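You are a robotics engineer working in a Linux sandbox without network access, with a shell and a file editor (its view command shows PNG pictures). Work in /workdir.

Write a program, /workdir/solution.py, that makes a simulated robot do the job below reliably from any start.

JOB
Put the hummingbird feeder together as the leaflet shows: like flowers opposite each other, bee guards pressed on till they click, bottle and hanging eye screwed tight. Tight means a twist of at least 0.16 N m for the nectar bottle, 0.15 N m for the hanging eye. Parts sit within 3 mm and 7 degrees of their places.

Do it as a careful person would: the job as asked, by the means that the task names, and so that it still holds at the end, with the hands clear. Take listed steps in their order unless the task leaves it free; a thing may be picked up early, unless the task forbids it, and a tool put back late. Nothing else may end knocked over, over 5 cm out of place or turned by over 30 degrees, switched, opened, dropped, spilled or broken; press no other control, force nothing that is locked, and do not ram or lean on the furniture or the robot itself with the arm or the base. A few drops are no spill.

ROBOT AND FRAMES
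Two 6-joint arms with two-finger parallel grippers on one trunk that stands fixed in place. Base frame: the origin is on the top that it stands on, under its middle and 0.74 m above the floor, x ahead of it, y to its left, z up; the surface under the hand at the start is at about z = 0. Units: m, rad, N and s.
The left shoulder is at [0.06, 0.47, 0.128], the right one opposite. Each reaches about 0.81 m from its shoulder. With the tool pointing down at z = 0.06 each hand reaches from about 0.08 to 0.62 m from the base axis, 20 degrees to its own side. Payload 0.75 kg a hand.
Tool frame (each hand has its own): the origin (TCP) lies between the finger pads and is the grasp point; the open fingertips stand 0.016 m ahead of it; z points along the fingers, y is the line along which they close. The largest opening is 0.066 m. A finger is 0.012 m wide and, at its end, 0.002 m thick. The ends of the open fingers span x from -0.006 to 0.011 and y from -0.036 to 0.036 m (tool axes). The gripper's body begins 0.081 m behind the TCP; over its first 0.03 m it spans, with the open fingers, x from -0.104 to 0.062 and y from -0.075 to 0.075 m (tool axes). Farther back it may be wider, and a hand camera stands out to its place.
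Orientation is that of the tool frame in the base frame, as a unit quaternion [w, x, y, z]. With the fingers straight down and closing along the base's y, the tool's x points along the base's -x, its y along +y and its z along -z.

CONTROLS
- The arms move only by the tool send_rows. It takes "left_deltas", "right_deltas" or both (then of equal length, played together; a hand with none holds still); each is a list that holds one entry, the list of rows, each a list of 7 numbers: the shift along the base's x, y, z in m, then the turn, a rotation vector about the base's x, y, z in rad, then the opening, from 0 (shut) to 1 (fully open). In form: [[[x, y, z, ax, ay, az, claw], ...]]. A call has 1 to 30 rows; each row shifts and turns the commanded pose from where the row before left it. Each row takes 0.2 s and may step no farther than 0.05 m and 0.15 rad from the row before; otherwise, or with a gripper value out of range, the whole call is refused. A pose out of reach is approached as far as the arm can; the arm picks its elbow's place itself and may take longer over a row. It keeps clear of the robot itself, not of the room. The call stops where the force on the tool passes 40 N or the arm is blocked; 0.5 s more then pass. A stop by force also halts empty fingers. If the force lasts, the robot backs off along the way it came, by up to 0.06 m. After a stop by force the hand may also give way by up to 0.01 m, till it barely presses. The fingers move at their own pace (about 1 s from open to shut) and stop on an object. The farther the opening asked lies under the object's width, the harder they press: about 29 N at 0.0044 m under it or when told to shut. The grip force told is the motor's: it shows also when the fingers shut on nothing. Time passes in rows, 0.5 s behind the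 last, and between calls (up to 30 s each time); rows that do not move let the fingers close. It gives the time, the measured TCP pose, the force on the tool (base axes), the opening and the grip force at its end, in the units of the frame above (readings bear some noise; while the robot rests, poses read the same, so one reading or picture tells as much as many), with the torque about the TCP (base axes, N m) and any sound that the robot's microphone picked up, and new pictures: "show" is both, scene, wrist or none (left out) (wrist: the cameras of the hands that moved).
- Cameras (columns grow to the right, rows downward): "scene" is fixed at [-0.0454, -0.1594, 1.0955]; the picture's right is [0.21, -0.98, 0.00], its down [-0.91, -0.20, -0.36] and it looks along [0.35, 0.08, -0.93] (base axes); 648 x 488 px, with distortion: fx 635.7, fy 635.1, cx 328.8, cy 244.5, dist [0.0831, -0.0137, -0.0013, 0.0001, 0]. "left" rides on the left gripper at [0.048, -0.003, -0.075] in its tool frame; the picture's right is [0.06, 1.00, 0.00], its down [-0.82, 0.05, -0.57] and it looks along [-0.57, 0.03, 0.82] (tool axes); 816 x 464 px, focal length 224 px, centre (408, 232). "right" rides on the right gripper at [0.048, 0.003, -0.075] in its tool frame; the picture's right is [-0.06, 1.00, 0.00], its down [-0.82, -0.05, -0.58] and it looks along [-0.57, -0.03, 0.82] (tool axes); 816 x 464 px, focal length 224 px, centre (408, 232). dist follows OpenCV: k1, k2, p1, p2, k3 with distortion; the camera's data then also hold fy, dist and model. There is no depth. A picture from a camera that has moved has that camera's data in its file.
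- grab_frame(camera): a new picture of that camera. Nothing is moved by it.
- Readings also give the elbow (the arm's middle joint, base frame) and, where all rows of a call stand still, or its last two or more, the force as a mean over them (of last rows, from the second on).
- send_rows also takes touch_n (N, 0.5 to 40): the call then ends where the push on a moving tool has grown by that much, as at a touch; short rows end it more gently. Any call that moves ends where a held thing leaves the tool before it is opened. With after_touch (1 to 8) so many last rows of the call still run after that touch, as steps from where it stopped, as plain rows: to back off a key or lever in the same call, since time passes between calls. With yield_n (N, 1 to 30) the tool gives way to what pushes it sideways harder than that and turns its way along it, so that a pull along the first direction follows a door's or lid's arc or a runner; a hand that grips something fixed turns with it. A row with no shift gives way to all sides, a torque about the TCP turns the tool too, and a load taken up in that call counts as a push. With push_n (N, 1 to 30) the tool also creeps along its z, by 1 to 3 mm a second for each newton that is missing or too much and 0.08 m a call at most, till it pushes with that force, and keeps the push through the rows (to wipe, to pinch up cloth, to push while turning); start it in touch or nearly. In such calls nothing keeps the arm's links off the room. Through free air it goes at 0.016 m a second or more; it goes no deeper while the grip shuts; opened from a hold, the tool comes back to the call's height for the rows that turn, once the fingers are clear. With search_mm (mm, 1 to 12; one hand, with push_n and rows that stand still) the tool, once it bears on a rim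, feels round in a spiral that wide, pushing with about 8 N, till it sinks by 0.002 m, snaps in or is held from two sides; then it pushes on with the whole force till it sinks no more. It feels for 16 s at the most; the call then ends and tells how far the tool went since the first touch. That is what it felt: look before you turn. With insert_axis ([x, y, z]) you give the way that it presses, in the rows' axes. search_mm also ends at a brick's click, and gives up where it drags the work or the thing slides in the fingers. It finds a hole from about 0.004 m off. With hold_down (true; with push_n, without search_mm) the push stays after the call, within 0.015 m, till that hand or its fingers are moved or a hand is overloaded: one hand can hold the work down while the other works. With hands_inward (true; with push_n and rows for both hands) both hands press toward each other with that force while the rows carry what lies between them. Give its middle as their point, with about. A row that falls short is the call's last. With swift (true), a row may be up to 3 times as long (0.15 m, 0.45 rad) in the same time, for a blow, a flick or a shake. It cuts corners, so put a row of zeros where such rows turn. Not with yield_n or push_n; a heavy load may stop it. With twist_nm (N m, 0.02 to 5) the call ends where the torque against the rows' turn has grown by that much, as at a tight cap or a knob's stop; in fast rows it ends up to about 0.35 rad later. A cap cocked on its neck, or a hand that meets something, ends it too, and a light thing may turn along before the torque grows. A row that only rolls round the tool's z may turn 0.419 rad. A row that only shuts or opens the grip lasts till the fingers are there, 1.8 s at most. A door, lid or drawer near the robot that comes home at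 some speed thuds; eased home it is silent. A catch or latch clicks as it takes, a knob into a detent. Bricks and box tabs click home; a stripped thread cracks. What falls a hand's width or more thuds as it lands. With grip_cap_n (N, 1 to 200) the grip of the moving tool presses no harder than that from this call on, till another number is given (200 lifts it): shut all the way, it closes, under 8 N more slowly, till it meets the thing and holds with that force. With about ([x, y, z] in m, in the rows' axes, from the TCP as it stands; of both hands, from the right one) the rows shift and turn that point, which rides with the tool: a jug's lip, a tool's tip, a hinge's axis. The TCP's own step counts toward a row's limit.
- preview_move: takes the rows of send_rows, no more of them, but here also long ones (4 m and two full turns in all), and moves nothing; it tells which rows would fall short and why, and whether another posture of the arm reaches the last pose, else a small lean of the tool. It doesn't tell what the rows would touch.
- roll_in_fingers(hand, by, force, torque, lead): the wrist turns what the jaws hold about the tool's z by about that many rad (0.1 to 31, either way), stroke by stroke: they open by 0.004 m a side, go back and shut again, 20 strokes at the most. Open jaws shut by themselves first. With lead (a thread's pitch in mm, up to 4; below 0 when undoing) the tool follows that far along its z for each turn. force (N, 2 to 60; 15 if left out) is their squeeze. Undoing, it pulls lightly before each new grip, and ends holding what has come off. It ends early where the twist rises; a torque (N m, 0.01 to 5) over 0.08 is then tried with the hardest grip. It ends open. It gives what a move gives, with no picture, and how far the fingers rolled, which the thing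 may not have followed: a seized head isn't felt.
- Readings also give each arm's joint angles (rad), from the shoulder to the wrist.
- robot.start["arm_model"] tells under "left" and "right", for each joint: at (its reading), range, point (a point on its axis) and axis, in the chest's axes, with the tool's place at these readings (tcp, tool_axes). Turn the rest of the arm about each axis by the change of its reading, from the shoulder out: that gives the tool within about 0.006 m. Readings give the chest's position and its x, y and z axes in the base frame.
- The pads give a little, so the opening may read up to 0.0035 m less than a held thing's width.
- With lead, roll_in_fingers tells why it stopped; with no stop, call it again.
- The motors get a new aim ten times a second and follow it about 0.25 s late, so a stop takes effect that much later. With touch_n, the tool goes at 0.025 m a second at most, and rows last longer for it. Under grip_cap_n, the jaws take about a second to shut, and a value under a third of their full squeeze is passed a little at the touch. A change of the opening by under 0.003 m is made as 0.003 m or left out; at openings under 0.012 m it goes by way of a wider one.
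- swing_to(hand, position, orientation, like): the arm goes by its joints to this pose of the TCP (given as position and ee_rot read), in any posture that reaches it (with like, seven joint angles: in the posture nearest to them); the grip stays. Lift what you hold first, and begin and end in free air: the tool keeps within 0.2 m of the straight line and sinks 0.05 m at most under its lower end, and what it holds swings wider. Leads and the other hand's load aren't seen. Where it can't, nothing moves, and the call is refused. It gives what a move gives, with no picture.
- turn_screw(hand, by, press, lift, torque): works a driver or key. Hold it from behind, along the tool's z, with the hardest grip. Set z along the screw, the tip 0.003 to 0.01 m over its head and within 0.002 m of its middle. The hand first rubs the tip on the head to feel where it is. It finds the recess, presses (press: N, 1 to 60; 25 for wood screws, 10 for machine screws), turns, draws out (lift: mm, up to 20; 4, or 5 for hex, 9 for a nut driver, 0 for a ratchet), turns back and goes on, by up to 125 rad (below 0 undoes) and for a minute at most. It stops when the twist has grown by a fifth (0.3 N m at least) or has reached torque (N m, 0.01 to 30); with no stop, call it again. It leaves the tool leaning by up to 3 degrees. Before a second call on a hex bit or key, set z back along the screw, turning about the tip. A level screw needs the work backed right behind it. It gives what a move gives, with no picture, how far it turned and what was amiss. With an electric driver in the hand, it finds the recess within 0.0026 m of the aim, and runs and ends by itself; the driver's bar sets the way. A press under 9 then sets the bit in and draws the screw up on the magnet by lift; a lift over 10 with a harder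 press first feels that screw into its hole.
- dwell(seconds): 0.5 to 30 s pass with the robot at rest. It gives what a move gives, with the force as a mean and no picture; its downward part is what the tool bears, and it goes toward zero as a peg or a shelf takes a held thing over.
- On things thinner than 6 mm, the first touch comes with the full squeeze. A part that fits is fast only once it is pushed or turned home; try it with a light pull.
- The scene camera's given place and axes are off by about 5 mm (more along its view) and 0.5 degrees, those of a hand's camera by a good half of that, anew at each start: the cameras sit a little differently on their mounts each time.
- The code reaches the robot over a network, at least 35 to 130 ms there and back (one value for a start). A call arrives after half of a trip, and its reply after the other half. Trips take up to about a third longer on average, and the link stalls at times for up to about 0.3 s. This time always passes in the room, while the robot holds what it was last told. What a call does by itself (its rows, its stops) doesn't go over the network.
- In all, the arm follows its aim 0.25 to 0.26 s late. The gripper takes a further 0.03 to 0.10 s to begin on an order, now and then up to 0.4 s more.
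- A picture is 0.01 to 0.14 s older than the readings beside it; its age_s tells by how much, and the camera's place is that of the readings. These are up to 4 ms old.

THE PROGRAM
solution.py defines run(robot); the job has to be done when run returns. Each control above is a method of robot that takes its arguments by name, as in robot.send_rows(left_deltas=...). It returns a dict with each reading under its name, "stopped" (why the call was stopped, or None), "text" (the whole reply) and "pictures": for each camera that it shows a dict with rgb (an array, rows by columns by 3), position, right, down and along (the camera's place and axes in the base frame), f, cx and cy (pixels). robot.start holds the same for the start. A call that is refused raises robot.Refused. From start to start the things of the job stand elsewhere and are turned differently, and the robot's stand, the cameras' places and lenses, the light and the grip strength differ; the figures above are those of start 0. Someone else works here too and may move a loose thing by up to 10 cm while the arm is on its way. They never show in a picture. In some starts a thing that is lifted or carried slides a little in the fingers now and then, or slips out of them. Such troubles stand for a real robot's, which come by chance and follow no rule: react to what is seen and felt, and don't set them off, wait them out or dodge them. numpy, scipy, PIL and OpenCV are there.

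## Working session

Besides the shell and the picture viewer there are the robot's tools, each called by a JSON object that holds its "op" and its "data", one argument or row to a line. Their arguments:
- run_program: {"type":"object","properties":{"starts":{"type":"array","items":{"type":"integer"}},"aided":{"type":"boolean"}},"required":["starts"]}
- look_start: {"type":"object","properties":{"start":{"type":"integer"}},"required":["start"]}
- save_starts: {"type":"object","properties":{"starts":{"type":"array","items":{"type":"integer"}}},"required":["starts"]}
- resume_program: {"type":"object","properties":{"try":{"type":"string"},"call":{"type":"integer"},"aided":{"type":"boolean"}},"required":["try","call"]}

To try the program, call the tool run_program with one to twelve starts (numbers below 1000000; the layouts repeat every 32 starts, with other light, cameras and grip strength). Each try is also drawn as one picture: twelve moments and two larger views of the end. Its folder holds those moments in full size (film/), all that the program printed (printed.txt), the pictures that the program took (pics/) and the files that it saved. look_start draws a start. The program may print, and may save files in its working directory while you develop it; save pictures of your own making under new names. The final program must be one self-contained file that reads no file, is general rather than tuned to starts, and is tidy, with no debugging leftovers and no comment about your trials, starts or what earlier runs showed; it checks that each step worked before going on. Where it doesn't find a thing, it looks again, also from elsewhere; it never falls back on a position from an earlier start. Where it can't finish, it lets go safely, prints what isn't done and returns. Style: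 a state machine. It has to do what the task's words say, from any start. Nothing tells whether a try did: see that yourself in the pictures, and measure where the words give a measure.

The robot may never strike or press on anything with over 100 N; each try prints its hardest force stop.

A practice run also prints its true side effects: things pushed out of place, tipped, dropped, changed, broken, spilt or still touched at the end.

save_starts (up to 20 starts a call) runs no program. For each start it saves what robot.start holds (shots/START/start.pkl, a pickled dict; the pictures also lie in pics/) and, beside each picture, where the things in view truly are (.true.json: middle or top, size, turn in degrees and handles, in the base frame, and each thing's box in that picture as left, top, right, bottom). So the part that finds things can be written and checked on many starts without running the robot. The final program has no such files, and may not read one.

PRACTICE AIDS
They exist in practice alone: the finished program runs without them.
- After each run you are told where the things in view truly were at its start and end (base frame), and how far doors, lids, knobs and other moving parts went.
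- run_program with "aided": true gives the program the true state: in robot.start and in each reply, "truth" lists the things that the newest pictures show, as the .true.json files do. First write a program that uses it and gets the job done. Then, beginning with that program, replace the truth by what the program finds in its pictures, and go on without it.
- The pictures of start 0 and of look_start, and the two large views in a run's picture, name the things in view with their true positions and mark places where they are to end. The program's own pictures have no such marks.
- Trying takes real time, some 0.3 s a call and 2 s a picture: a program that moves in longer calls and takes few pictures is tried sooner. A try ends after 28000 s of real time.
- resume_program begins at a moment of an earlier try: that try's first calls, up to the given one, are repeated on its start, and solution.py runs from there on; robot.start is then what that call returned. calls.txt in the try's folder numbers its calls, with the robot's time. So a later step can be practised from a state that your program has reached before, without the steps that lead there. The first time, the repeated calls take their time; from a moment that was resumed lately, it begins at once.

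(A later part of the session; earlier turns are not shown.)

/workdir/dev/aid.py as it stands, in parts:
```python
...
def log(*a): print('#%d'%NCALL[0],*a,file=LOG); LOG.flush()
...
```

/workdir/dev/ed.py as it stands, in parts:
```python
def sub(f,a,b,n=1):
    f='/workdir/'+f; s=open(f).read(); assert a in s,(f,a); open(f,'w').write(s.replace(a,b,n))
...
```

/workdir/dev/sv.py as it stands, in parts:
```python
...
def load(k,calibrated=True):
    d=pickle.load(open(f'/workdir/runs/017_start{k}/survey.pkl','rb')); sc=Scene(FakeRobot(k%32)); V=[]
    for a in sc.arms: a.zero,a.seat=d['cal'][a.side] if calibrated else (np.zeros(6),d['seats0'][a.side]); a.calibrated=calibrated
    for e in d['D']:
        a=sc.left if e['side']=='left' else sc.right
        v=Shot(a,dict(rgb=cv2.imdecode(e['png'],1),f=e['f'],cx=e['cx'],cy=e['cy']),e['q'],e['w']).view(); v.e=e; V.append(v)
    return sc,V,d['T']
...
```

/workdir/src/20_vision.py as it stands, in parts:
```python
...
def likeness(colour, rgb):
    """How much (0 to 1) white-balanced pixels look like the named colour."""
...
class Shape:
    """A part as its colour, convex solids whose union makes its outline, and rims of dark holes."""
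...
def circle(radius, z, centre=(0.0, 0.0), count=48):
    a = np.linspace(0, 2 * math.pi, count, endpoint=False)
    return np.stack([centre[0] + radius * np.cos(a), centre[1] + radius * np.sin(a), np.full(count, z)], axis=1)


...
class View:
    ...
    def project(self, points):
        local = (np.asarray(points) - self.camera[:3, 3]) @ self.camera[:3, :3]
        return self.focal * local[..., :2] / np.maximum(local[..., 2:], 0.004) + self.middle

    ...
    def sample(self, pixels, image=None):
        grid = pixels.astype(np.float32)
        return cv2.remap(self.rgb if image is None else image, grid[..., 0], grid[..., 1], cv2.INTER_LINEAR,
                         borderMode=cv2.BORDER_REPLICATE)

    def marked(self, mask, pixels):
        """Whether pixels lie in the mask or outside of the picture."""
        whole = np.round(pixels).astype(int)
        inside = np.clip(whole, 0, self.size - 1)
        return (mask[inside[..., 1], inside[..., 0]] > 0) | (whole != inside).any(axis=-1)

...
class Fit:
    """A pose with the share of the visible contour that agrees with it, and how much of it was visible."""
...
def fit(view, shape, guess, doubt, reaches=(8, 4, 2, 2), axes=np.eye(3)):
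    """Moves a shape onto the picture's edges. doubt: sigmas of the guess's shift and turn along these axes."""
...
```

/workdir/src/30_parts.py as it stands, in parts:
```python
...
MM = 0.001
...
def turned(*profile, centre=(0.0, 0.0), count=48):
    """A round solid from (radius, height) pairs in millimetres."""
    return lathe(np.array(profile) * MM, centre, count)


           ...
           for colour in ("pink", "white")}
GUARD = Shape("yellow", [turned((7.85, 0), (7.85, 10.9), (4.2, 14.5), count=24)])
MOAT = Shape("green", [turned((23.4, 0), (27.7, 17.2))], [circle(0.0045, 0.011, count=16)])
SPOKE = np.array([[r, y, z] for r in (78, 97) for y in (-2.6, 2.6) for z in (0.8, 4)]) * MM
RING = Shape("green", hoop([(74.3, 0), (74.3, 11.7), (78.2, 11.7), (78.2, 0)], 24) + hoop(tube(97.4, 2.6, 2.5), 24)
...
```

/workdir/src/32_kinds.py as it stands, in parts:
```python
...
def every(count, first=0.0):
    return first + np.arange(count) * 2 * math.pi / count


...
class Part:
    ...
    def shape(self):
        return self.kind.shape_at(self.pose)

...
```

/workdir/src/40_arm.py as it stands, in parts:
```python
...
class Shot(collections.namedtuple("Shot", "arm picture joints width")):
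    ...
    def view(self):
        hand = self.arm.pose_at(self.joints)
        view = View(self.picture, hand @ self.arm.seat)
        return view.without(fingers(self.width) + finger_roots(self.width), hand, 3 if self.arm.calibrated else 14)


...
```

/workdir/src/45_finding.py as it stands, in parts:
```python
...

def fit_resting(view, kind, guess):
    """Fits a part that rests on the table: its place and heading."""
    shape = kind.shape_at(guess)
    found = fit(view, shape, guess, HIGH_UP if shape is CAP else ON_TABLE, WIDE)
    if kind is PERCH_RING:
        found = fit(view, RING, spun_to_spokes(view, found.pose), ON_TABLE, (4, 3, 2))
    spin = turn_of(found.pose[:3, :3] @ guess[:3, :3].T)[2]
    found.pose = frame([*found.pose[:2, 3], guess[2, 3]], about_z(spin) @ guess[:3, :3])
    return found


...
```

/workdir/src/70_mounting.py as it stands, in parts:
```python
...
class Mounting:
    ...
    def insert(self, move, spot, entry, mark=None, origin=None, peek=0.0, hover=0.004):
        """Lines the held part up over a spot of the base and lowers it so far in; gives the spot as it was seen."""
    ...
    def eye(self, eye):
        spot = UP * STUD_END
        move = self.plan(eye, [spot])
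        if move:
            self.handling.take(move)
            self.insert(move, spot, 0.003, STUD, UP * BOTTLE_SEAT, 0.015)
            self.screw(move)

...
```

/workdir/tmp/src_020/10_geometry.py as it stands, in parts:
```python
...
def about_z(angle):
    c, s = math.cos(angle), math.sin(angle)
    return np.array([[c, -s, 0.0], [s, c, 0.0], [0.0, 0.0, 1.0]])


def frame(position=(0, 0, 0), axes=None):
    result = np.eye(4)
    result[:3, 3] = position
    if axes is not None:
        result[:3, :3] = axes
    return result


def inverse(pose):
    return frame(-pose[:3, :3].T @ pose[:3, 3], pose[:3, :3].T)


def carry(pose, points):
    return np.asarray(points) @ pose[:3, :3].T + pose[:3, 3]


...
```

```bash
cd /workdir; ls . dev tmp runs | head -150
```

```text
.:
dev
pics
runs
shots
solution.py
src
start0
tmp

dev:
aid.py
b1.py
b2.py
ba.py
ba2.py
build.sh
c1.py
d1.py
d2.py
dry.py
dry2.sh
e1.py
e10.py
e11.py
e12.py
e13.py
e2.py
e3.py
e4.py
e5.py
e6.py
e7.py
e8.py
e9.py
ed.py
full.py
g.py
g1.py
g2.py
g3.py
g4.py
g5.py
g6.py
ih.py
ins.py
k1.py
lib.py
m.py
mont.py
p1.py
p2.py
plot.py
sv.py
sv2.py
t.py
true.py
v1.py
xlib.py

runs:
002_start1
004_start0
005_start0
006_start27
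006_start4
006_start7
007_start4
008_start1
008_start15
009_start15
010_start1
010_start15
011_start1
011_start15
012_start15
013_start11
013_start27
014_start11
014_start27
015_start27
015_start7
016_start7
017_start14
017_start28
017_start33
017_start35
017_start37
017_start42
017_start47
017_start50
017_start56
017_start9
018_start1
018_start27
018_start7
019_start13
019_start28
019_start3
019_start7
020_start0
020_start13
020_start22
020_start28
020_start3
020_start7
021_start0
021_start28
021_start7
022_start32
022_start45
022_start49
022_start60
022_start67
022_start74

tmp:
a.png
b.png
basefits.pkl
basefits2.pkl
bottle.png
d0.txt
d1.txt
eye.png
flower.png
glass.png
guard.png
ih_pink.pkl
ih_white.pkl
ih_yellow.pkl
lay.py
moat.png
p.py
ring.png
s_bottle.pkl
s_eye.pkl
s_flower.pkl
s_glass.pkl
s_guard.pkl
s_moat.pkl
s_ring.pkl
sheet.py
sheet0.png
sheet1.png
sheet2.png
sheet3.png
src_020
src_ctx3
```

```bash
cd /workdir; cat dev/aid.py dev/lib.py dev/full.py dev/build.sh dev/ed.py dev/g.py dev/ih.py dev/ins.py
```

```text
import pickle,time,traceback
np.set_printoptions(precision=4, suppress=True, linewidth=200)
LOG=open('log.txt','w'); TXT=open('texts.txt','w'); NCALL=[0]; LINK=[None]; SHOW=[0]; REC=[]; FITS=[]; SHOTS={}
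def log(*a): print('#%d'%NCALL[0],*a,file=LOG); LOG.flush()
def mm(v): return (np.asarray(v)*1000).round(1)
NAMES={v:k for k,v in KINDS.items()}
def tp(part,near=None):
    near=part.place if near is None else near
    O=[o for o in LINK[0].reply.get('truth') or [] if o['name']==NAMES[part.kind]]
    if not O: return None
    o=min(O,key=lambda o:norm(np.array(o['centre'][:2])-near[:2])); return 'T(%d %d z%d yaw%d tilt%d)'%(*np.round(np.array(o['centre'][:2])*1000),round(o['foot_top_z'][0]*1000),o['yaw'],o['tilt'])
def hook(cls,name,before=None,after=None):
    f=getattr(cls,name)
    def g(*a,**k):
        if before: before(*a,**k)
        r=f(*a,**k)
        if after: after(r,*a,**k)
        return r
    setattr(cls,name,g)
def _called(r,self,name,**k):
    NCALL[0]+=1; LINK[0]=self
    extra=[l for l in r['text'].split('\n') if not l.startswith(('left_','left j','right_','right j','chest','t:','stops so far'))] if name!='grab_frame' else []
    side=k.get('hand') or k.get('camera') or ('left' if 'left_deltas' in k else 'right')
    print(f'#{NCALL[0]}',name,{a:(b if 'deltas' not in a else len(b[0])) for a,b in k.items() if a not in('position','orientation','like')},*[self.reply[side+'_'+n] for n in('position','wrist_force','ft_torque','gripper_width','grip_force')],extra,file=TXT); TXT.flush()
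    if extra: log('   !',' | '.join(extra)[:230])
hook(Link,'call',after=_called)
hook(Arm,'send',after=lambda r,s,aims,free=True,**o:REC.append(dict(n=NCALL[0],side=s.side,aim=s.aim,q=s.joints,f=s.reading('wrist_force'),m=s.reading('ft_torque'),adrift=s.adrift,free=free,pose=s.pose,lead=s.lead.copy())))
def show(view,items,name):
    im=cv2.resize(np.clip(view.rgb,0,255).astype(np.uint8)[:,:,::-1],None,fx=2,fy=2,interpolation=cv2.INTER_CUBIC)
    for shape,pose in items:
        P,n,r=view.contour(shape,pose)
        for w in view.project(carry(pose,P)): cv2.circle(im,tuple(np.round((w+.5)*16-4).astype(int)),6,(255,255,0),-1,cv2.LINE_AA,3)
    cv2.imwrite(f'o{NCALL[0]:04d}_{name}.jpg',im[:700,300:1332])
_fit=fit
def fit(view,shape,guess,*a,**k):
    f=_fit(view,shape,guess,*a,**k)
    if SHOW[0]:
        FITS.append((NCALL[0],shape.colour,guess,f.pose,f.agreement))
        name={id(SPOUT):'spout',id(STUD):'stud',id(CAP):'cap',id(BASE):'base',id(RINGED_BASE):'base'}.get(id(shape),shape.colour)
        show(view,[(shape,f.pose)],name); log('     fit',name,'%.2f/%d'%(f.agreement,f.points),mm(f.pose[:3,3]-guess[:3,3]),np.degrees(turn_of(f.pose[:3,:3]@guess[:3,:3].T)).round(1))
    return f
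def _quiet(*a,**k): SHOW[0]=0
def _surveyed(r,sc,views):
    SHOW[0]=1; log('survey',' '.join('%s(%d %d%s)'%(p.kind.name[:3],*p.place*1000,'' if p.upright else ' lying') for p in [sc.base]+sc.parts if p.seat is None))
hook(Scene,'survey',_quiet,_surveyed)
hook(Calibration,'solve',after=lambda r,c:c.tips and log('calibrated',c.arm.side,len(c.sightings),'misfit %.2f'%r[0],mm(c.errors)))
hook(Scene,'calibrate_both',after=lambda r,sc:log('base',mm(sc.base.place),round(math.degrees(heading(sc.base.pose[:3,0]))),tp(sc.base),[mm(a.zero[0]) for a in sc.arms]))
hook(Handling,'take',lambda h,m:log('TAKE',m.part.kind.name,m.arm.side,'score %.1f'%m.score,mm(m.part.place),'->',mm(m.goal[:3,3]),'tilts',*[round(math.degrees(angle_between((p@m.grasp)[:3,2],-UP))) for p in (m.part.pose,m.goal)]),
     lambda r,h,m:log('  held',mm(m.held[:3,3]-inverse(m.grasp)[:3,3]),'w',m.arm.width,m.arm.reading('grip_force'),tp(m.part)))
hook(Handling,'let_go',lambda h,m,*p:log('  let go',mm((m.arm.pose@m.held)[:3,3]),m.arm.reading('wrist_force')))
hook(Scene,'sight',after=lambda r,sc,a,p:log('  seen',mm(p.place),tp(p)))
hook(Arm,'settle',lambda a,p,*x,**k:setattr(a,'n0',NCALL[0]),lambda r,a,p,*x,**k:log('    settled',NCALL[0]-a.n0,mm((a.pose-p)[:3,3])))
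hook(Mounting,'insert',after=lambda r,s,m,*a,**k:log('  in',mm((m.arm.pose@m.held)[:3,3]-r),m.arm.reading('wrist_force')))
hook(Mounting,'release',after=lambda r,s,m,*a:log('  ON',m.part.kind.name,tp(m.part),tp(s.base)))
hook(Arm,'descend',lambda a,h,*x:setattr(a,'p0',(NCALL[0],a.pose,a.joints)),lambda r,a,h,*x:log('    down',NCALL[0]-a.p0[0],mm((a.pose-a.p0[1])[:3,3]),'short',mm((a.pose-h)[2,3]),a.reading('wrist_force')[2]))
hook(Handling,'slipped',lambda h,m:setattr(m,'h0',m.held),lambda r,h,m:log('    slipped',r,mm((m.held-m.h0)[:3,3]),round(math.degrees(angle_between(m.held[:3,2],m.h0[:3,2])))))
hook(Arm,'bear',after=lambda r,a,q,push,**k:log('    bear',push,mm(a.pose[:3,3]),'roll %.2f lag %.3f'%(a.joints[5],q[5]-a.joints[5]),a.reading('wrist_force'),a.reading('ft_torque')[2],a.width))
hook(Trouble,'__init__',lambda t,*a:log('TROUBLE',*a))
ARMS={}
def _shot(r,a): ARMS[a.side]=a; SHOTS[NCALL[0]]=dict(side=a.side,q=r.joints,w=r.width,truth=a.link.reply.get('truth'),**{k:r.picture[k] for k in('f','cx','cy')})
hook(Arm,'shoot',after=_shot)
_run=run
def run(robot):
    try: (EXPERIMENT if 'EXPERIMENT' in globals() else _run)(robot)
    except Exception: log(traceback.format_exc()); print('CRASH')
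    finally: pickle.dump(dict(REC=REC,FITS=FITS,SHOTS=SHOTS,CAL={k:(a.zero,a.seat) for k,a in ARMS.items()}),open('rec.pkl','wb')); log('end',time.process_time())
import glob,pickle,json,sys
sys.path.insert(0,'/workdir/dev')
from mont import mont
for _f in sorted(glob.glob('/workdir/src/[0-8]*.py')): exec(compile(open(_f).read(),_f,'exec'))
np.set_printoptions(precision=4, suppress=True, linewidth=200)
from scipy.optimize import least_squares
def campose(p): return frame(p['position'],Rotation.from_matrix(np.array([p['right'],p['down'],p['along']]).T).as_matrix())
def toolpose(r,h):
    w,x,y,z=r[h+'_ee_rot']; return frame(r[h+'_position'],Rotation.from_quat([x,y,z,w]).as_matrix())
def draw(view,items,scale=2,pad=25,box=None):
    im=cv2.resize(np.clip(view.rgb,0,255).astype(np.uint8)[:,:,::-1],None,fx=scale,fy=scale,interpolation=cv2.INTER_CUBIC); U=[]
    for shape,pose in items:
        P,n,r=view.contour(shape,pose); u=view.project(carry(pose,P)); U.append(u)
        for w in u: cv2.circle(im,tuple(np.round((w+.5)*scale*8-4).astype(int)),5,(255,255,0),-1,cv2.LINE_AA,3)
    U=np.vstack(U)
    if box is None:
        if not len(U): return im[:50,:50]
        box=np.r_[np.maximum(U.min(0)-pad,0),U.max(0)+pad]
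    b=(np.array(box)*scale).astype(int); return im[b[1]:b[3],b[0]:b[2]]
def sq(im,n=380):
    s=n/max(im.shape[:2]); return cv2.resize(im,None,fx=s,fy=s,interpolation=cv2.INTER_AREA if s<1 else cv2.INTER_CUBIC)
def refine_shape(make,s0,free,views,poses,doubt,reaches=(4,3,2,2),sig=3.0):
    """views with poses; optimise shape params (mm). Correspondences by nearest model vertex pairs."""
    s=dict(s0)
    for reach in reaches:
        sh=make(s); H=np.zeros((len(free),)*2); g=np.zeros(len(free))
        for i,v in enumerate(views):
            f=fit(v,sh,poses[i],doubt,(reach,2)); poses[i]=f.pose
            if not f.good(0.4): continue
            P,n,r=v.contour(sh,f.pose); u=v.project(carry(f.pose,P)); o,ok=v.edges(sh.colour,u,n,r,reach)
            P,n,u,o=P[ok],n[ok],u[ok],o[ok]
            allv=np.vstack(list(sh.solids)+list(sh.holes)); k=np.argmin(((P[:,None]-allv[None])**2).sum(-1),1)
            J=[]
            for nm in free:
                s2=make(dict(s,**{nm:s[nm]+0.01})); d=(np.vstack(list(s2.solids)+list(s2.holes))-allv)[k]
                J.append(np.sum((v.project(carry(f.pose,P+d))-u)*n,1)/0.01)
            mv=[np.broadcast_to(a,P.shape) for a in np.eye(3)]+[np.cross(a,P) for a in np.eye(3)]
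            Jp=np.stack([np.sum((v.project(carry(f.pose,P+1e-5*m))-u)*n,1)/1e-5 for m in mv],1); J=np.stack(J,1)
            w=1/(1+(o/(reach/2))**2)**2
            A=np.linalg.inv(Jp.T@(Jp*w[:,None])+np.diag(1/np.square(doubt))); Bm=J.T@(Jp*w[:,None])
            H+=J.T@(J*w[:,None])-Bm@A@Bm.T; g+=J.T@(w*o)-Bm@A@(Jp.T@(w*o))
        d=np.linalg.solve(H+np.eye(len(free))/sig**2,g+np.array([s0[n]-s[n] for n in free])/sig**2)
        for nm,x in zip(free,d): s[nm]+=x
    sd=np.sqrt(np.diag(np.linalg.inv(H+np.eye(len(free))/sig**2)))
    print({n:'%.2f+-%.2f'%(s[n],e) for n,e in zip(free,sd)})
    return s
exec(open('/workdir/dev/true.py').read())
class FakeRobot:
    def __init__(s,k): s.start=pickle.load(open(f'/workdir/shots/{k}/start.pkl','rb'))
def true_things(k):
    T=[]
    for c in ('scene','left','right'):
        for o in json.load(open(f'/workdir/shots/{k}/pics/000_{c}.true.json'))['things']:
            if not any(p['name']==o['name'] and p['centre']==o['centre'] for p in T): T.append(o)
    return T
def offline(k):
    sc=Scene(FakeRobot(k)); furnish_scene(sc,true_things(k)); return sc,Handling(sc)
from PIL import Image
def load_run(run):
    k=int(run.split('start')[1])%32; d=pickle.load(open(f'/workdir/runs/{run}/rec.pkl','rb')); sc=Scene(FakeRobot(k))
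    for a in sc.arms:
        if a.side in d['CAL']: a.zero,a.seat=d['CAL'][a.side]; a.calibrated=True
    names=sorted(f for f in glob.glob(f'/workdir/runs/{run}/pics/*.png') if not f.split('/')[-1].startswith('000'))
    files=dict(zip(sorted(d['SHOTS']),names)); assert len(names)==len(d['SHOTS']),(len(names),len(d['SHOTS']))
    def shot(n):
        s=d['SHOTS'][n]; return Shot(sc.left if s['side']=='left' else sc.right,dict(rgb=np.array(Image.open(files[n]).convert('RGB')),f=s['f'],cx=s['cx'],cy=s['cy']),s['q'],s['w'])
    return sc,d,shot

#!/bin/bash
cd /workdir; cat src/[0-8]*.py dev/true.py dev/aid.py dev/$1.py > solution.py; python3 -c "import ast;ast.parse(open('solution.py').read())"
def sub(f,a,b,n=1):
    f='/workdir/'+f; s=open(f).read(); assert a in s,(f,a); open(f,'w').write(s.replace(a,b,n))
def between(f,a,b,new):
    f='/workdir/'+f; s=open(f).read(); i=s.index(a); j=s.index(b,i) if b else len(s); open(f,'w').write(s[:i]+new+s[j:])
# g.py run box scale cols n:name:idx ... raw picture crops with the recorded fits
from lib import *
run,box,sc_,cols=sys.argv[1],eval(sys.argv[2]),float(sys.argv[3]),int(sys.argv[4]); sc,d,shot=load_run(run); ims=[]
for n in map(int,sys.argv[5:]):
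    v=shot(n).view(); im=np.clip(v.rgb,0,255).astype(np.uint8)[box[1]:box[3],box[0]:box[2],::-1]
    im=cv2.resize(im,None,fx=sc_,fy=sc_,interpolation=cv2.INTER_CUBIC if sc_>1 else cv2.INTER_AREA); cv2.putText(im,str(n),(3,16),0,.6,(255,255,0),2); ims.append(im)
mont(ims,cols=cols)
# in-hand errors vs truth (via base fit in the same picture)
from lib import *
def cases(run,colour,name):
    sc,d,shot=load_run(run); F=d['FITS']; L=open(f'/workdir/runs/{run}/log.txt').read().split('\n')
    takes=[int(l.split()[0][1:]) for l in L if '   held [' in l]; out=[]
    for n0 in takes:
        f0=[f for f in F if f[0]==n0 and f[1]==colour]
        n1=min([n for n in d['SHOTS'] if n>n0],default=None)
        fb=[f for f in F if f[0]==n1 and f[1]=='red' and f[2][2,3]<.02]; f1=[f for f in F if f[0]==n1 and f[1]==colour]
        if not(f0 and fb and f1): continue
        T=d['SHOTS'][n1]['truth']; tb=[o for o in T if o['name']=='feeder base']; H0,H1=(shot(n).arm.pose_at(shot(n).joints) for n in (n0,n1))
        tg=[o for o in T if o['name']==name and o['foot_top_z'][0]>.06]
        if not(tb and tg): continue
        B=fb[0][3]; TB=true_pose(tb[0]); TB=TB@frame(axes=about_z(-wrap(heading(TB[:3,0])-heading(B[:3,0]),math.pi/2)+heading(B[:3,0])*0)) 
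        dyaw=wrap(heading(B[:3,0])-math.radians(tb[0]['yaw']),math.pi/2); tilt=B[:3,:3]@about_z(-heading(B[:3,0]))
        rel=np.r_[np.array(tg[0]['centre'][:2])-tb[0]['centre'][:2],tg[0]['foot_top_z'][0]]
        true=carry(inverse(H1),B[:3,3]+tilt@about_z(dyaw)@rel)
        out.append(dict(run=run,n0=n0,n1=n1,true=true,geo=inverse(H0)@f0[0][2],take=inverse(H0)@f0[0][3],peek=inverse(H1)@f1[0][3],v0=shot(n0).view(),v1=shot(n1).view(),H0=H0,H1=H1,tilt=tg[0]['tilt']))
    return out
if __name__=='__main__':
  for colour,name in (('yellow','bee guard'),('pink','pink flower'),('white','white flower')):
    C=[c for r in sorted(glob.glob('/workdir/runs/02[02]_*')) for c in cases(r.split('/')[-1],colour,name)]
    pickle.dump(C,open(f'/workdir/tmp/ih_{colour}.pkl','wb'))
    for k in('geo','take','peek'):
        E=np.array([c[k][:3,3]-c['true'] for c in C])*1000; print(colour,len(C),k,'mean',E.mean(0).round(2),'sd',E.std(0).round(2),'max',np.abs(E).max(0).round(1))
import sys,re,glob
for r in sys.argv[2:]:
    print('==',r); kind=''; cur=''
    for l in open(r+'/log.txt'):
        w=l.split()
        if ' TAKE ' in l:
            if cur: print(cur)
            kind=l.split('TAKE')[1].split('score')[0]; cur=''
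        if sys.argv[1] not in kind: continue
        if 'fit spout' in l: cur+=' sp'+w[3].split('/')[0]+re.search(r'\[.*?\]',l).group(0).replace(' ','_').replace('__','_')
        elif '    down' in l: cur+=' %s dn%s short%s F%s'%(w[0],w[2],w[-2],w[-1])
        elif 'slipped' in l and 'True' in l: cur+=' SLIP'+w[-1]
        elif '   in [' in l: cur+=' in'+re.search(r'\[.*?\]',l).group(0)
        elif ' ON ' in l: cur+=' ON'+re.search(r'z\d+',l).group(0)+re.search(r'tilt\d+',l).group(0)
        elif 'bear' in l and w[2]!='0' and 'guard' in kind: last=w[2]
        elif 'snap' in l: cur+=' snap'+(last if 'last' in dir() else '')
        elif 'TROUBLE' in l: cur+=' TROUBLE:'+' '.join(w[2:])[-25:]
```

```bash
cd /workdir; python3 dev/ins.py guard runs/022_* 2>&1 | cut -c1-200 | head -60; grep -n -i "guard\|trouble\|press" runs/022_start49/log.txt | head -60 | cut -c1-200
```

```text
== runs/022_start32
 sp0.81[-0.4_0.4_0.1] #267 dn3 short0.8 F10.4 in[-0.4  1.  -5.2] ONz48tilt0 snap4
 sp0.55[0.2_0.5_0._] #294 dn2 short-1.7 F5.7 in[ 0.1  0.4 -7.7] ONz48tilt0 snap20
 sp0.74[_0.3_-0.2_0._] #325 dn3 short-3.9 F4.2 SLIP26 TROUBLE:as slipped in the fingers #334 dn4 short2.3 F11.0
== runs/022_start45
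 sp0.87[0.3_0.3_0._] #206 dn2 short-0.1 F4.5 in[ 0.2  0.2 -6.1] ONz48tilt0 snap4
 sp0.50[-0.5_0.2_0._] #235 dn2 short-1.1 F4.6 in[-0.7 -0.  -7.1] ONz48tilt0 snap4
 sp0.61[_0.2_-0.3_0._] #262 dn2 short-2.4 F2.6 in[ 0.4 -0.9 -8.4] ONz48tilt0 snap10
 sp0.77[-0.4_-0.3_0._] #290 dn2 short-1.0 F4.8 in[-1.4  0.7 -8.2] ONz48tilt0 snap15
== runs/022_start49
 sp0.22[_0.5_-0.1_-0._] #243 dn3 short3.9 F6.5 sp0.55[-0.4_0.7_0.1] #253 dn2 short0.6 F5.5 in[-0.6 -0.3 -5.4] ONz48tilt0 snap25
 sp0.76[_0.5_0.2_-0._] #293 dn4 short-2.2 F3.6 in[-2.2 -0.4 -9.9] ONz48tilt0 snap20
 sp0.60[0.4_1.9_0._] #322 dn1 short-0.5 F6.4 in[-0.2  0.5 -6.5] ONz48tilt0 snap15
 sp0.54[_0._-0.6_0.1] #352 dn3 short0.6 F6.1 SLIP24 TROUBLE:as slipped in the fingers #361 dn4 short1.2 F11.4
 sp0.40[_0.1_-0.6_0._] #412 dn4 short2.1 F16.7 SLIP24 TROUBLE:as slipped in the fingers #418 dn1 short-1.9 F0.5
 sp0.00[0._0._0.] #466 dn1 short9.3 F19.9 SLIP12 TROUBLE:as slipped in the fingers #473 dn2 short0.8 F14.9
 sp0.00[0._0._0.] #525 dn1 short10.2 F21.0 sp0.00[0._0._0.] #535 dn1 short10.7 F23.3 sp0.00[0._0._0.] #541 dn1 short10.2 F22.8 sp0.00[0._0._0.] #547 dn1 short10.2 F22.4 sp0.00[0._0._0.] #555 dn1 short
 sp0.00[0._0._0.] #609 dn1 short10.3 F20.6 sp0.00[0._0._0.] #617 dn1 short10.7 F21.9 sp0.00[0._0._0.] #624 dn1 short10.6 F21.7 sp0.00[0._0._0.] #634 dn1 short10.2 F20.3 sp0.00[0._0._0.] #642 dn1 short
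 sp0.00[0._0._0.] #699 dn1 short10.7 F21.7 sp0.00[0._0._0.] #710 dn1 short9.5 F25.9 sp0.00[0._0._0.] #716 dn1 short8.8 F25.3 sp0.00[0._0._0.] #725 dn1 short-2.8 F13.3 in[-0.7 -2.7 -8. ] ONz34tilt65 TR
== runs/022_start60
 sp0.76[_0.3_-0.1_0._] #227 dn4 short2.1 F17.9 in[ 0.6  0.8 -3.8] ONz48tilt0 snap15
 sp0.52[0.2_0.5_0.1] #259 dn2 short-0.8 F1.0 in[-0.3 -0.5 -6.8] ONz48tilt0 snap10
 TROUBLE:old the bee guard rightly
 sp0.68[-0.5_0.1_0._] #327 dn3 short-3.5 F5.8 in[-0.8 -0.3 -9.5] ONz48tilt0 snap10
 sp0.57[-0.5_-0.5_0._] #354 dn1 short-0.9 F4.8 in[-0.3  0.8 -6.9] ONz48tilt0 snap15
== runs/022_start67
 sp0.31[_0.2_-0.4_0._] #264 dn4 short1.9 F16.3 SLIP34 TROUBLE:as slipped in the fingers #270 dn1 short0.8 F9.4
 sp0.55[-0.3_-1.1_0.1] #324 dn4 short1.7 F17.3 in[ 1.7  0.7 -4.3] ONz48tilt0 snap10
 sp0.86[0.4_0.5_0.1] #357 dn2 short0.7 F0.1 in[-0.7 -1.7 -5.3] ONz48tilt0 snap15
 sp0.43[-0.4_0.3_0._] #391 dn2 short-1.7 F5.9 in[-0.9  0.7 -7.7] ONz48tilt0 snap15
 sp0.75[-0.6_-0.2_0.1] #422 dn4 short-3.7 F5.5 in[ -1.6  -1.4 -11. ] ONz48tilt0 snap10
== runs/022_start74
 sp0.58[-0.3_-0.4_0.1] #216 dn4 short1.8 F18.1 in[ 0.6 -0.7 -5.1] ONz48tilt0 snap15
 sp0.82[_0.3_-0.3_0._] #247 dn2 short-1.6 F5.1 in[-1.  -1.  -7.6] ONz48tilt0 snap10
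 sp0.48[0.3_0.3_0._] #276 dn2 short-3.0 F2.5 in[-0.7 -0.3 -9. ] ONz48tilt0 snap10
 sp0.82[-0.5_0.5_0.1] #309 dn4 short-3.5 F11.5 in[-0.3  0.3 -9.6] ONz48tilt0 snap20
149:#224 TAKE bee guard right score 4.4 [ 262.9 -426.2] -> [159.7 -10.3  55. ] tilts 0 0
182:#257   ON bee guard T(155 -5 z48 yaw89 tilt0) T(166 -57 z0 yaw147 tilt0)
193:#273 TAKE bee guard right score 4.7 [ 314.  -419.2] -> [119.  -69.2  55. ] tilts 0 0
211:#297   ON bee guard T(115 -68 z48 yaw-141 tilt0) T(167 -57 z0 yaw147 tilt0)
221:#308 TAKE bee guard right score 4.8 [ 287.2 -190.5] -> [220.6 -49.6  55. ] tilts 0 0
255:#326   ON bee guard T(220 -47 z48 yaw20 tilt0) T(168 -58 z0 yaw147 tilt0)
264:#336 TAKE bee guard right score 4.8 [ 385.1 -113.8] -> [ 182.2 -112.5   55. ] tilts 0 0
287:#354 TROUBLE the bee guard has slipped in the fingers
292:#393 TAKE bee guard right score 4.8 [ 383.1 -108.8] -> [ 181.2 -112.5   55. ] tilts 0 0
315:#414 TROUBLE the bee guard has slipped in the fingers
328:#450 TAKE bee guard right score 4.8 [ 379.6 -108.7] -> [160.1  -8.7  55. ] tilts 0 0
359:#468 TROUBLE the bee guard has slipped in the fingers
364:#505 TAKE bee guard right score 4.8 [ 381.5 -105.7] -> [163.6  -9.1  55. ] tilts 0 0
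439:#557 TROUBLE the bee guard has slipped in the fingers
452:#594 TAKE bee guard right score 4.8 [ 382.6 -104.7] -> [160.3   0.4  55. ] tilts 0 0
535:#644 TROUBLE the bee guard has slipped in the fingers
548:#683 TAKE bee guard right score 4.8 [ 381.5 -102.1] -> [155.1   8.7  55. ] tilts 0 0
619:#729   ON bee guard T(141 23 z34 yaw-28 tilt65) T(153 -7 z0 yaw151 tilt0)
621:#732 TROUBLE the base is not where it was
642:#786 TROUBLE a bee guard has not clicked
```

```bash
cd /workdir/dev; grep -n "fit yellow" ../runs/022_start49/log.txt | sed -n 1,60p | cut -c1-110; python3 g.py 022_start49 358,150,458,260 3.5 4 340 344 348 354 398 402 406 414 2>&1 | tail -3
```

```text
150:#226      fit yellow 0.94/34 [ 1.1  0.7 -0.1] [ 0.  -0.  -2.4]
152:#228      fit yellow 0.98/45 [ 0.6 -0.6 -0. ] [-0.  -0.  -0.4]
155:#233      fit yellow 1.00/25 [-0.7 -0.4  0.4] [-0.   0.2  0. ]
157:#235      fit yellow 1.00/25 [-0.1 -0.1  0. ] [-0. -0.  0.]
162:#244      fit yellow 0.64/25 [ 0.   0.1 -0.3] [0.2 0.  0. ]
164:#247      fit yellow 0.96/24 [-0.   0.2 -0.5] [ 0.2  0.  -0. ]
169:#254      fit yellow 0.58/24 [ 0.  -0.  -0.3] [0.1 0.  0. ]
170:#254      fit yellow 0.48/25 [-0.4  0.3 -0.6] [0. 0. 0.]
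171:#254      fit yellow 0.52/23 [ 0.8  0.  -0.2] [0.2 0.1 0.1]
172:#254      fit yellow 0.46/26 [-0.1  0.1 -0.3] [0.1 0.  0. ]
173:#254      fit yellow 0.57/23 [ 0.9  1.3 -0.4] [-0.2  0.   0.2]
174:#254      fit yellow 0.48/25 [ 0.1 -0.3 -0.3] [ 0.  0. -0.]
175:#254      fit yellow 0.64/25 [ 1.3  1.2 -0.3] [-0.9 -0.1  0.3]
176:#254      fit yellow 0.62/24 [-0.1  0.2 -1. ] [-0.8 -0.2 -0. ]
177:#254      fit yellow 0.46/24 [-0.1  0.1 -0.8] [-0.2 -0.  -0.1]
181:#257      fit yellow 0.66/47 [-1.2  0.6 -1.1] [ 0.3 -0.3 -0.6]
194:#275      fit yellow 0.97/34 [ 1.  -0.1 -0.1] [ 0.  -0.   0.8]
196:#277      fit yellow 1.00/44 [-0.1 -0.3  0.2] [ 0.  0. -0.]
199:#283      fit yellow 1.00/25 [-0.1 -0.3  0.8] [-0.1  0.3  0. ]
201:#285      fit yellow 0.92/26 [-0.3 -0.  -2. ] [-0.2  1.   0. ]
206:#294      fit yellow 1.00/23 [-1.2 -0.3 -1.7] [-0.2  0.9 -0. ]
210:#297      fit yellow 0.77/47 [-1.1  0.3 -1.1] [-0.4  0.4 -0.7]
222:#310      fit yellow 1.00/34 [-1.6 -1.9 -0.1] [-0.  -0.  -0.6]
224:#312      fit yellow 0.93/44 [ 0.5 -0.3  0.1] [0.  0.  0.7]
227:#317      fit yellow 1.00/23 [-0.4 -0.2  0.8] [ 0.   0.3 -0. ]
229:#319      fit yellow 0.52/25 [ 0.1 -0.1 -0. ] [ 0. -0.  0.]
230:#319      fit yellow 0.50/24 [ 0.1 -0.1 -0. ] [ 0.  -0.1 -0. ]
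231:#319      fit yellow 0.56/25 [ 1.1  0.2 -0.7] [ 0.2 -0.9 -0. ]
232:#319      fit yellow 0.48/25 [-0.  -0.1 -0. ] [ 0.  0. -0.]
233:#319      fit yellow 0.38/24 [ 2.2  0.1 -0.6] [-0.1  0.5  0.1]
234:#319      fit yellow 0.50/26 [-0.2 -0.1 -0.1] [ 0. -0. -0.]
235:#319      fit yellow 0.33/24 [ 2.1 -0.3  0.1] [-0.2  1.   0.3]
236:#319      fit yellow 0.38/24 [2.2 0.2 0.7] [-0.1  0.5 -0.1]
237:#319      fit yellow 0.50/26 [ 0.4 -0.2  0.3] [0. 0. 0.]
242:#323      fit yellow 0.52/25 [ 0.1 -0.2 -0. ] [ 0.  -0.1  0. ]
243:#323      fit yellow 0.46/26 [ 0.1 -0.3 -0. ] [ 0.  -0.1 -0. ]
244:#323      fit yellow 0.52/25 [0.4 0.  0.1] [-0.  0. -0.]
245:#323      fit yellow 0.50/24 [-0.  -0.2  0. ] [ 0. -0. -0.]
246:#323      fit yellow 0.42/24 [ 2.  -0.1 -0.3] [-0.1  0.5  0.1]
247:#323      fit yellow 0.52/25 [-0.2 -0.1 -0.1] [ 0. -0. -0.]
248:#323      fit yellow 0.54/24 [ 1.8 -0.4  0.2] [-0.1  0.8  0.3]
249:#323      fit yellow 0.54/24 [-0.  -0.2 -0.1] [ 0.   0.  -0.1]
250:#323      fit yellow 0.50/24 [ 0.4 -0.2  0.2] [0. 0. 0.]
254:#326      fit yellow 0.60/45 [ 0.1  1.9 -0.3] [-2.8 -0.3 -0.6]
265:#338      fit yellow 1.00/34 [ 1.   0.4 -0.1] [-0.  -0.   2.1]
267:#340      fit yellow 0.91/45 [ 1.5 -0.6 -0.1] [-0.  -0.  -0.5]
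270:#345      fit yellow 0.96/24 [-0.3 -0.2  0.2] [-0.   0.1  0. ]
272:#347      fit yellow 0.79/24 [ 0.1 -0.5 -0.8] [-0.3 -0.2  0. ]
277:#353      fit yellow 0.44/25 [ 0.1 -2.4  0.7] [ 0. -0.  0.]
278:#353      fit yellow 0.42/26 [-0.2 -0.2  0.1] [-0. -0. -0.]
279:#353      fit yellow 0.88/24 [ 0.4 -2.1 -1.2] [-1.6 -0.8 -0. ]
280:#353      fit yellow 0.48/25 [-0.2 -0.3  0.2] [ 0.  -0.  -0.1]
281:#353      fit yellow 0.96/24 [ 0.7 -1.8 -0.6] [0.4 0.2 0.1]
282:#353      fit yellow 0.40/25 [ 1.  -2.7  1. ] [ 0.3  0.1 -0.1]
283:#353      fit yellow 0.83/23 [ 0.6 -2.3 -1. ] [1.9 0.9 0.1]
284:#353      fit yellow 0.17/24 [ 0.6 -1.7 -1.4] [ 1.8  0.9 -0.1]
285:#353      fit yellow 0.48/25 [ 0.8 -2.5  0.9] [0.4 0.2 0.1]
288:#357      fit yellow 1.00/23 [-0.3  0.1  0.8] [-0. -0. -0.]
293:#395      fit yellow 1.00/34 [ 0.4 -0.5 -0.1] [-0.  -0.  -2.7]
295:#397      fit yellow 0.93/45 [0.5 0.1 0. ] [-0.  -0.   0.2]
    s=d['SHOTS'][n]; return Shot(sc.left if s['side']=='left' else sc.right,dict(rgb=np.array(Image.open(files[n]).convert('RGB')),f=s['f'],cx=s['cx'],cy=s['cy']),s['q'],s['w'])
      ~~~~~~~~~~^^^
KeyError: 344
```

```bash
cd /workdir/dev; python3 g.py 022_start49 358,150,458,260 3.5 4 283 285 294 317 319 345 347 353 2>&1 | tail -3
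```

```text
(no output)
```

View /workdir/tmp/a.png

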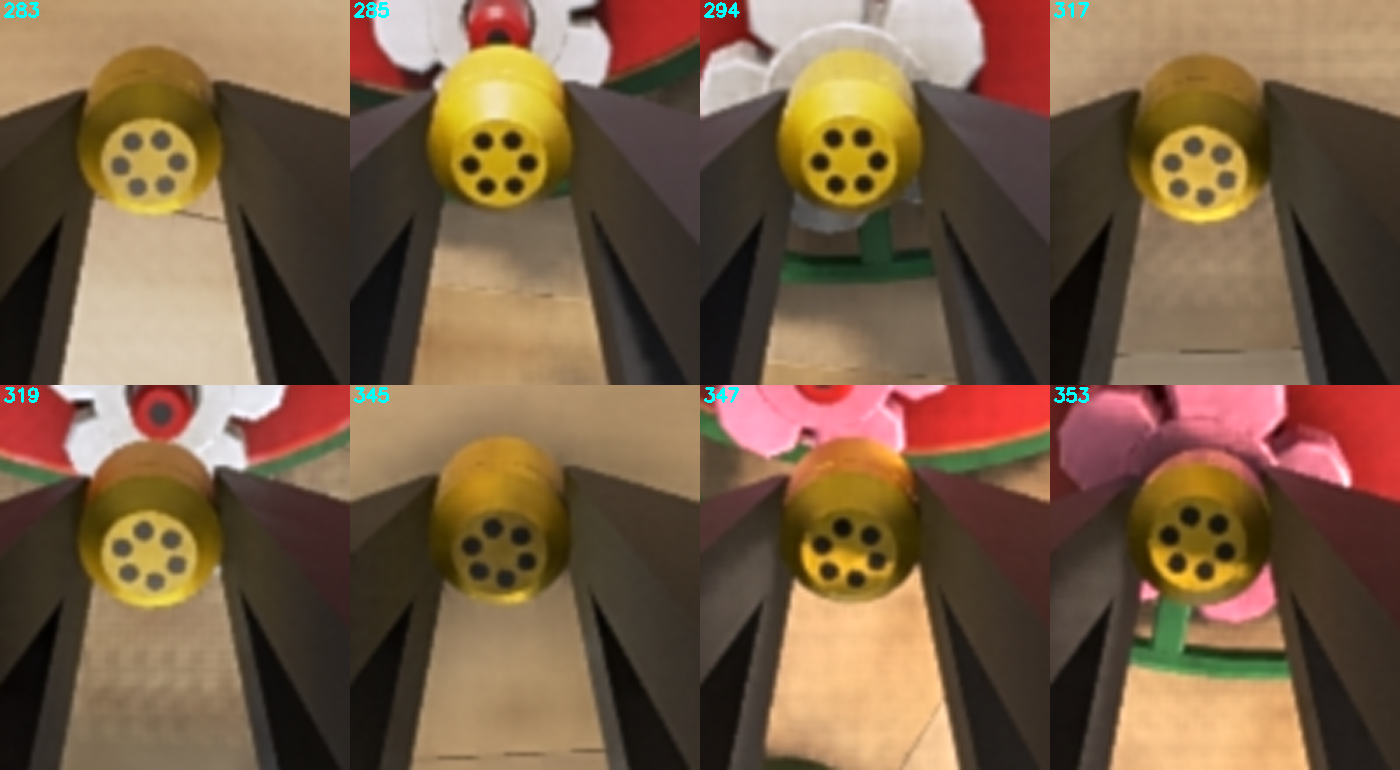

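```bash
cd /workdir
cat > tmp/p.py <<'EOF'
import sys; sys.path.insert(0,'/workdir/dev')
from ed import *
sub('src/30_parts.py','''GUARD = Shape("yellow", [turned((7.85, 0), (7.85, 10.9), (4.2, 14.5), count=24)])
''','''GUARD = Shape("yellow", [turned((7.85, 0), (7.85, 10.9), (4.2, 14.5), count=24)])
PIERCED_GUARD = Shape("yellow", GUARD.solids, [circle(0.0008, 0.0145, hole, 12) for hole in circle(0.00245, 0, count=6)])
''')
sub('src/45_finding.py','''def fit_resting(''','''def fit_by_holes(view, shape, guess, reach, doubt, axes=np.eye(3)):
    """Fits a small part, starting within reach of the guess where its holes lie on dark spots ringed by its colour."""
    light, like = np.log(view.rgb.max(axis=-1) + 15), likeness(shape.colour, view.rgb)
    rims, steps = np.array(shape.holes)[:, ::2], np.arange(-reach, reach, 0.0003)
    shifts, middles = np.stack(np.meshgrid(steps, steps, [0.0]), -1).reshape(-1, 1, 3), rims.mean(axis=1, keepdims=True)
    options = []
    for spin in every(8) / len(rims) if len(rims) > 1 else [0.0]:
        pose = guess @ frame(axes=about_z(spin))
        inner, outer = (view.project(carry(pose, shifts + (middles + (rims - middles) * size).reshape(-1, 3)))
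                        for size in (0.4, 1.55))
        darker = np.clip(view.sample(outer, light) - view.sample(inner, light), -0.3, 0.8)
        scores = np.mean(darker * view.sample(outer, like) * ~view.marked(view.hidden, outer), axis=1)
        options.append((scores.max(), spin, pose @ frame(shifts[np.argmax(scores), 0])))
    score, spin, pose = max(options, key=lambda option: option[0])
    found = fit(view, shape, pose, doubt, (2, 2), axes) if score > 0.1 else Fit(pose)
    found.pose, found.score = found.pose @ frame(axes=about_z(-spin)), score
    return found


def fit_resting(''')
EOF
python3 tmp/p.py
cat > dev/gh.py <<'EOF'
from lib import *
import time
C=pickle.load(open('/workdir/tmp/ih_yellow.pkl','rb')); print(len(C))
def make(s): return Shape("yellow",[turned((s['r'],0),(s['r'],s['h']),(s['rt'],14.5),count=24)],[circle(s['hr']*MM,0.0145,hole,12) for hole in circle(s['R']*MM,0,count=6)])
for zd in (0.002,0.001,0.0005):
  E0=[];E1=[];A=[]
  for c in C:
    doubt=[0.002,0.001,zd,0.01,0.04,0.1]; t=time.time()
    f0=fit_by_holes(c['v0'],PIERCED_GUARD,c['H0']@c['geo'],0.003,doubt,c['H0'][:3,:3]); h=inverse(c['H0'])@f0.pose
    f1=fit_by_holes(c['v1'],PIERCED_GUARD,c['H1']@c['geo'],0.003,doubt,c['H1'][:3,:3]); h1=inverse(c['H1'])@f1.pose
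    E0.append(h[:3,3]-c['true']); E1.append(h1[:3,3]-c['true']); A.append((f0.agreement,f1.agreement,f0.score,f1.score,time.time()-t))
  for k,E in(('take',E0),('peek',E1),('diff',np.array(E1)-E0)):
    E=np.array(E)*1000; print(zd,k,'mean',E.mean(0).round(2),'sd',E.std(0).round(2),'max',np.abs(E).max(0).round(1))
  print(np.min(A,0),np.median(A,0))
for k in('geo','take','peek'):
    E=np.array([c[k][:3,3]-c['true'] for c in C])*1000; print('old',k,'mean',E.mean(0).round(2),'sd',E.std(0).round(2),'max',np.abs(E).max(0).round(1))
EOF
cd dev; OMP_NUM_THREADS=1 python3 gh.py
```

```text
46
0.002 take mean [-0.06 -0.08  0.3 ] sd [0.82 1.62 1.02] max [2.4 4.3 2.3]
0.002 peek mean [-0.12  0.12  0.29] sd [0.71 1.38 0.97] max [1.8 4.4 2. ]
0.002 diff mean [-0.06  0.2  -0.02] sd [0.47 0.77 0.48] max [2.  4.1 1.3]
[0.     0.     0.0186 0.0298 0.1046] [0.7289 0.7439 0.2486 0.4176 0.1108]
0.001 take mean [-0.1  -0.08  0.39] sd [0.82 1.61 1.01] max [2.4 4.3 2.4]
0.001 peek mean [-0.18  0.11  0.4 ] sd [0.71 1.37 0.98] max [1.8 4.4 2.2]
0.001 diff mean [-0.08  0.2   0.  ] sd [0.42 0.77 0.17] max [2.  4.1 0.4]
[0.     0.     0.0186 0.0298 0.1027] [0.7262 0.7425 0.2486 0.4176 0.1101]
0.0005 take mean [-0.11 -0.08  0.43] sd [0.82 1.61 1.02] max [2.4 4.3 2.4]
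0.0005 peek mean [-0.19  0.11  0.43] sd [0.71 1.37 1.01] max [1.8 4.4 2.3]
0.0005 diff mean [-0.09  0.19 -0.  ] sd [0.41 0.78 0.04] max [2.  4.1 0.1]
[0.     0.     0.0186 0.0298 0.1046] [0.7262 0.7439 0.2486 0.4176 0.1109]
old geo mean [-0.23  0.06  0.44] sd [0.9  1.39 1.02] max [2.6 4.5 2.4]
old take mean [-0.3   0.04  0.69] sd [0.69 1.36 1.06] max [1.6 4.4 2.5]
old peek mean [-0.48  0.05  1.04] sd [0.68 1.34 0.97] max [2.  4.4 3. ]
```

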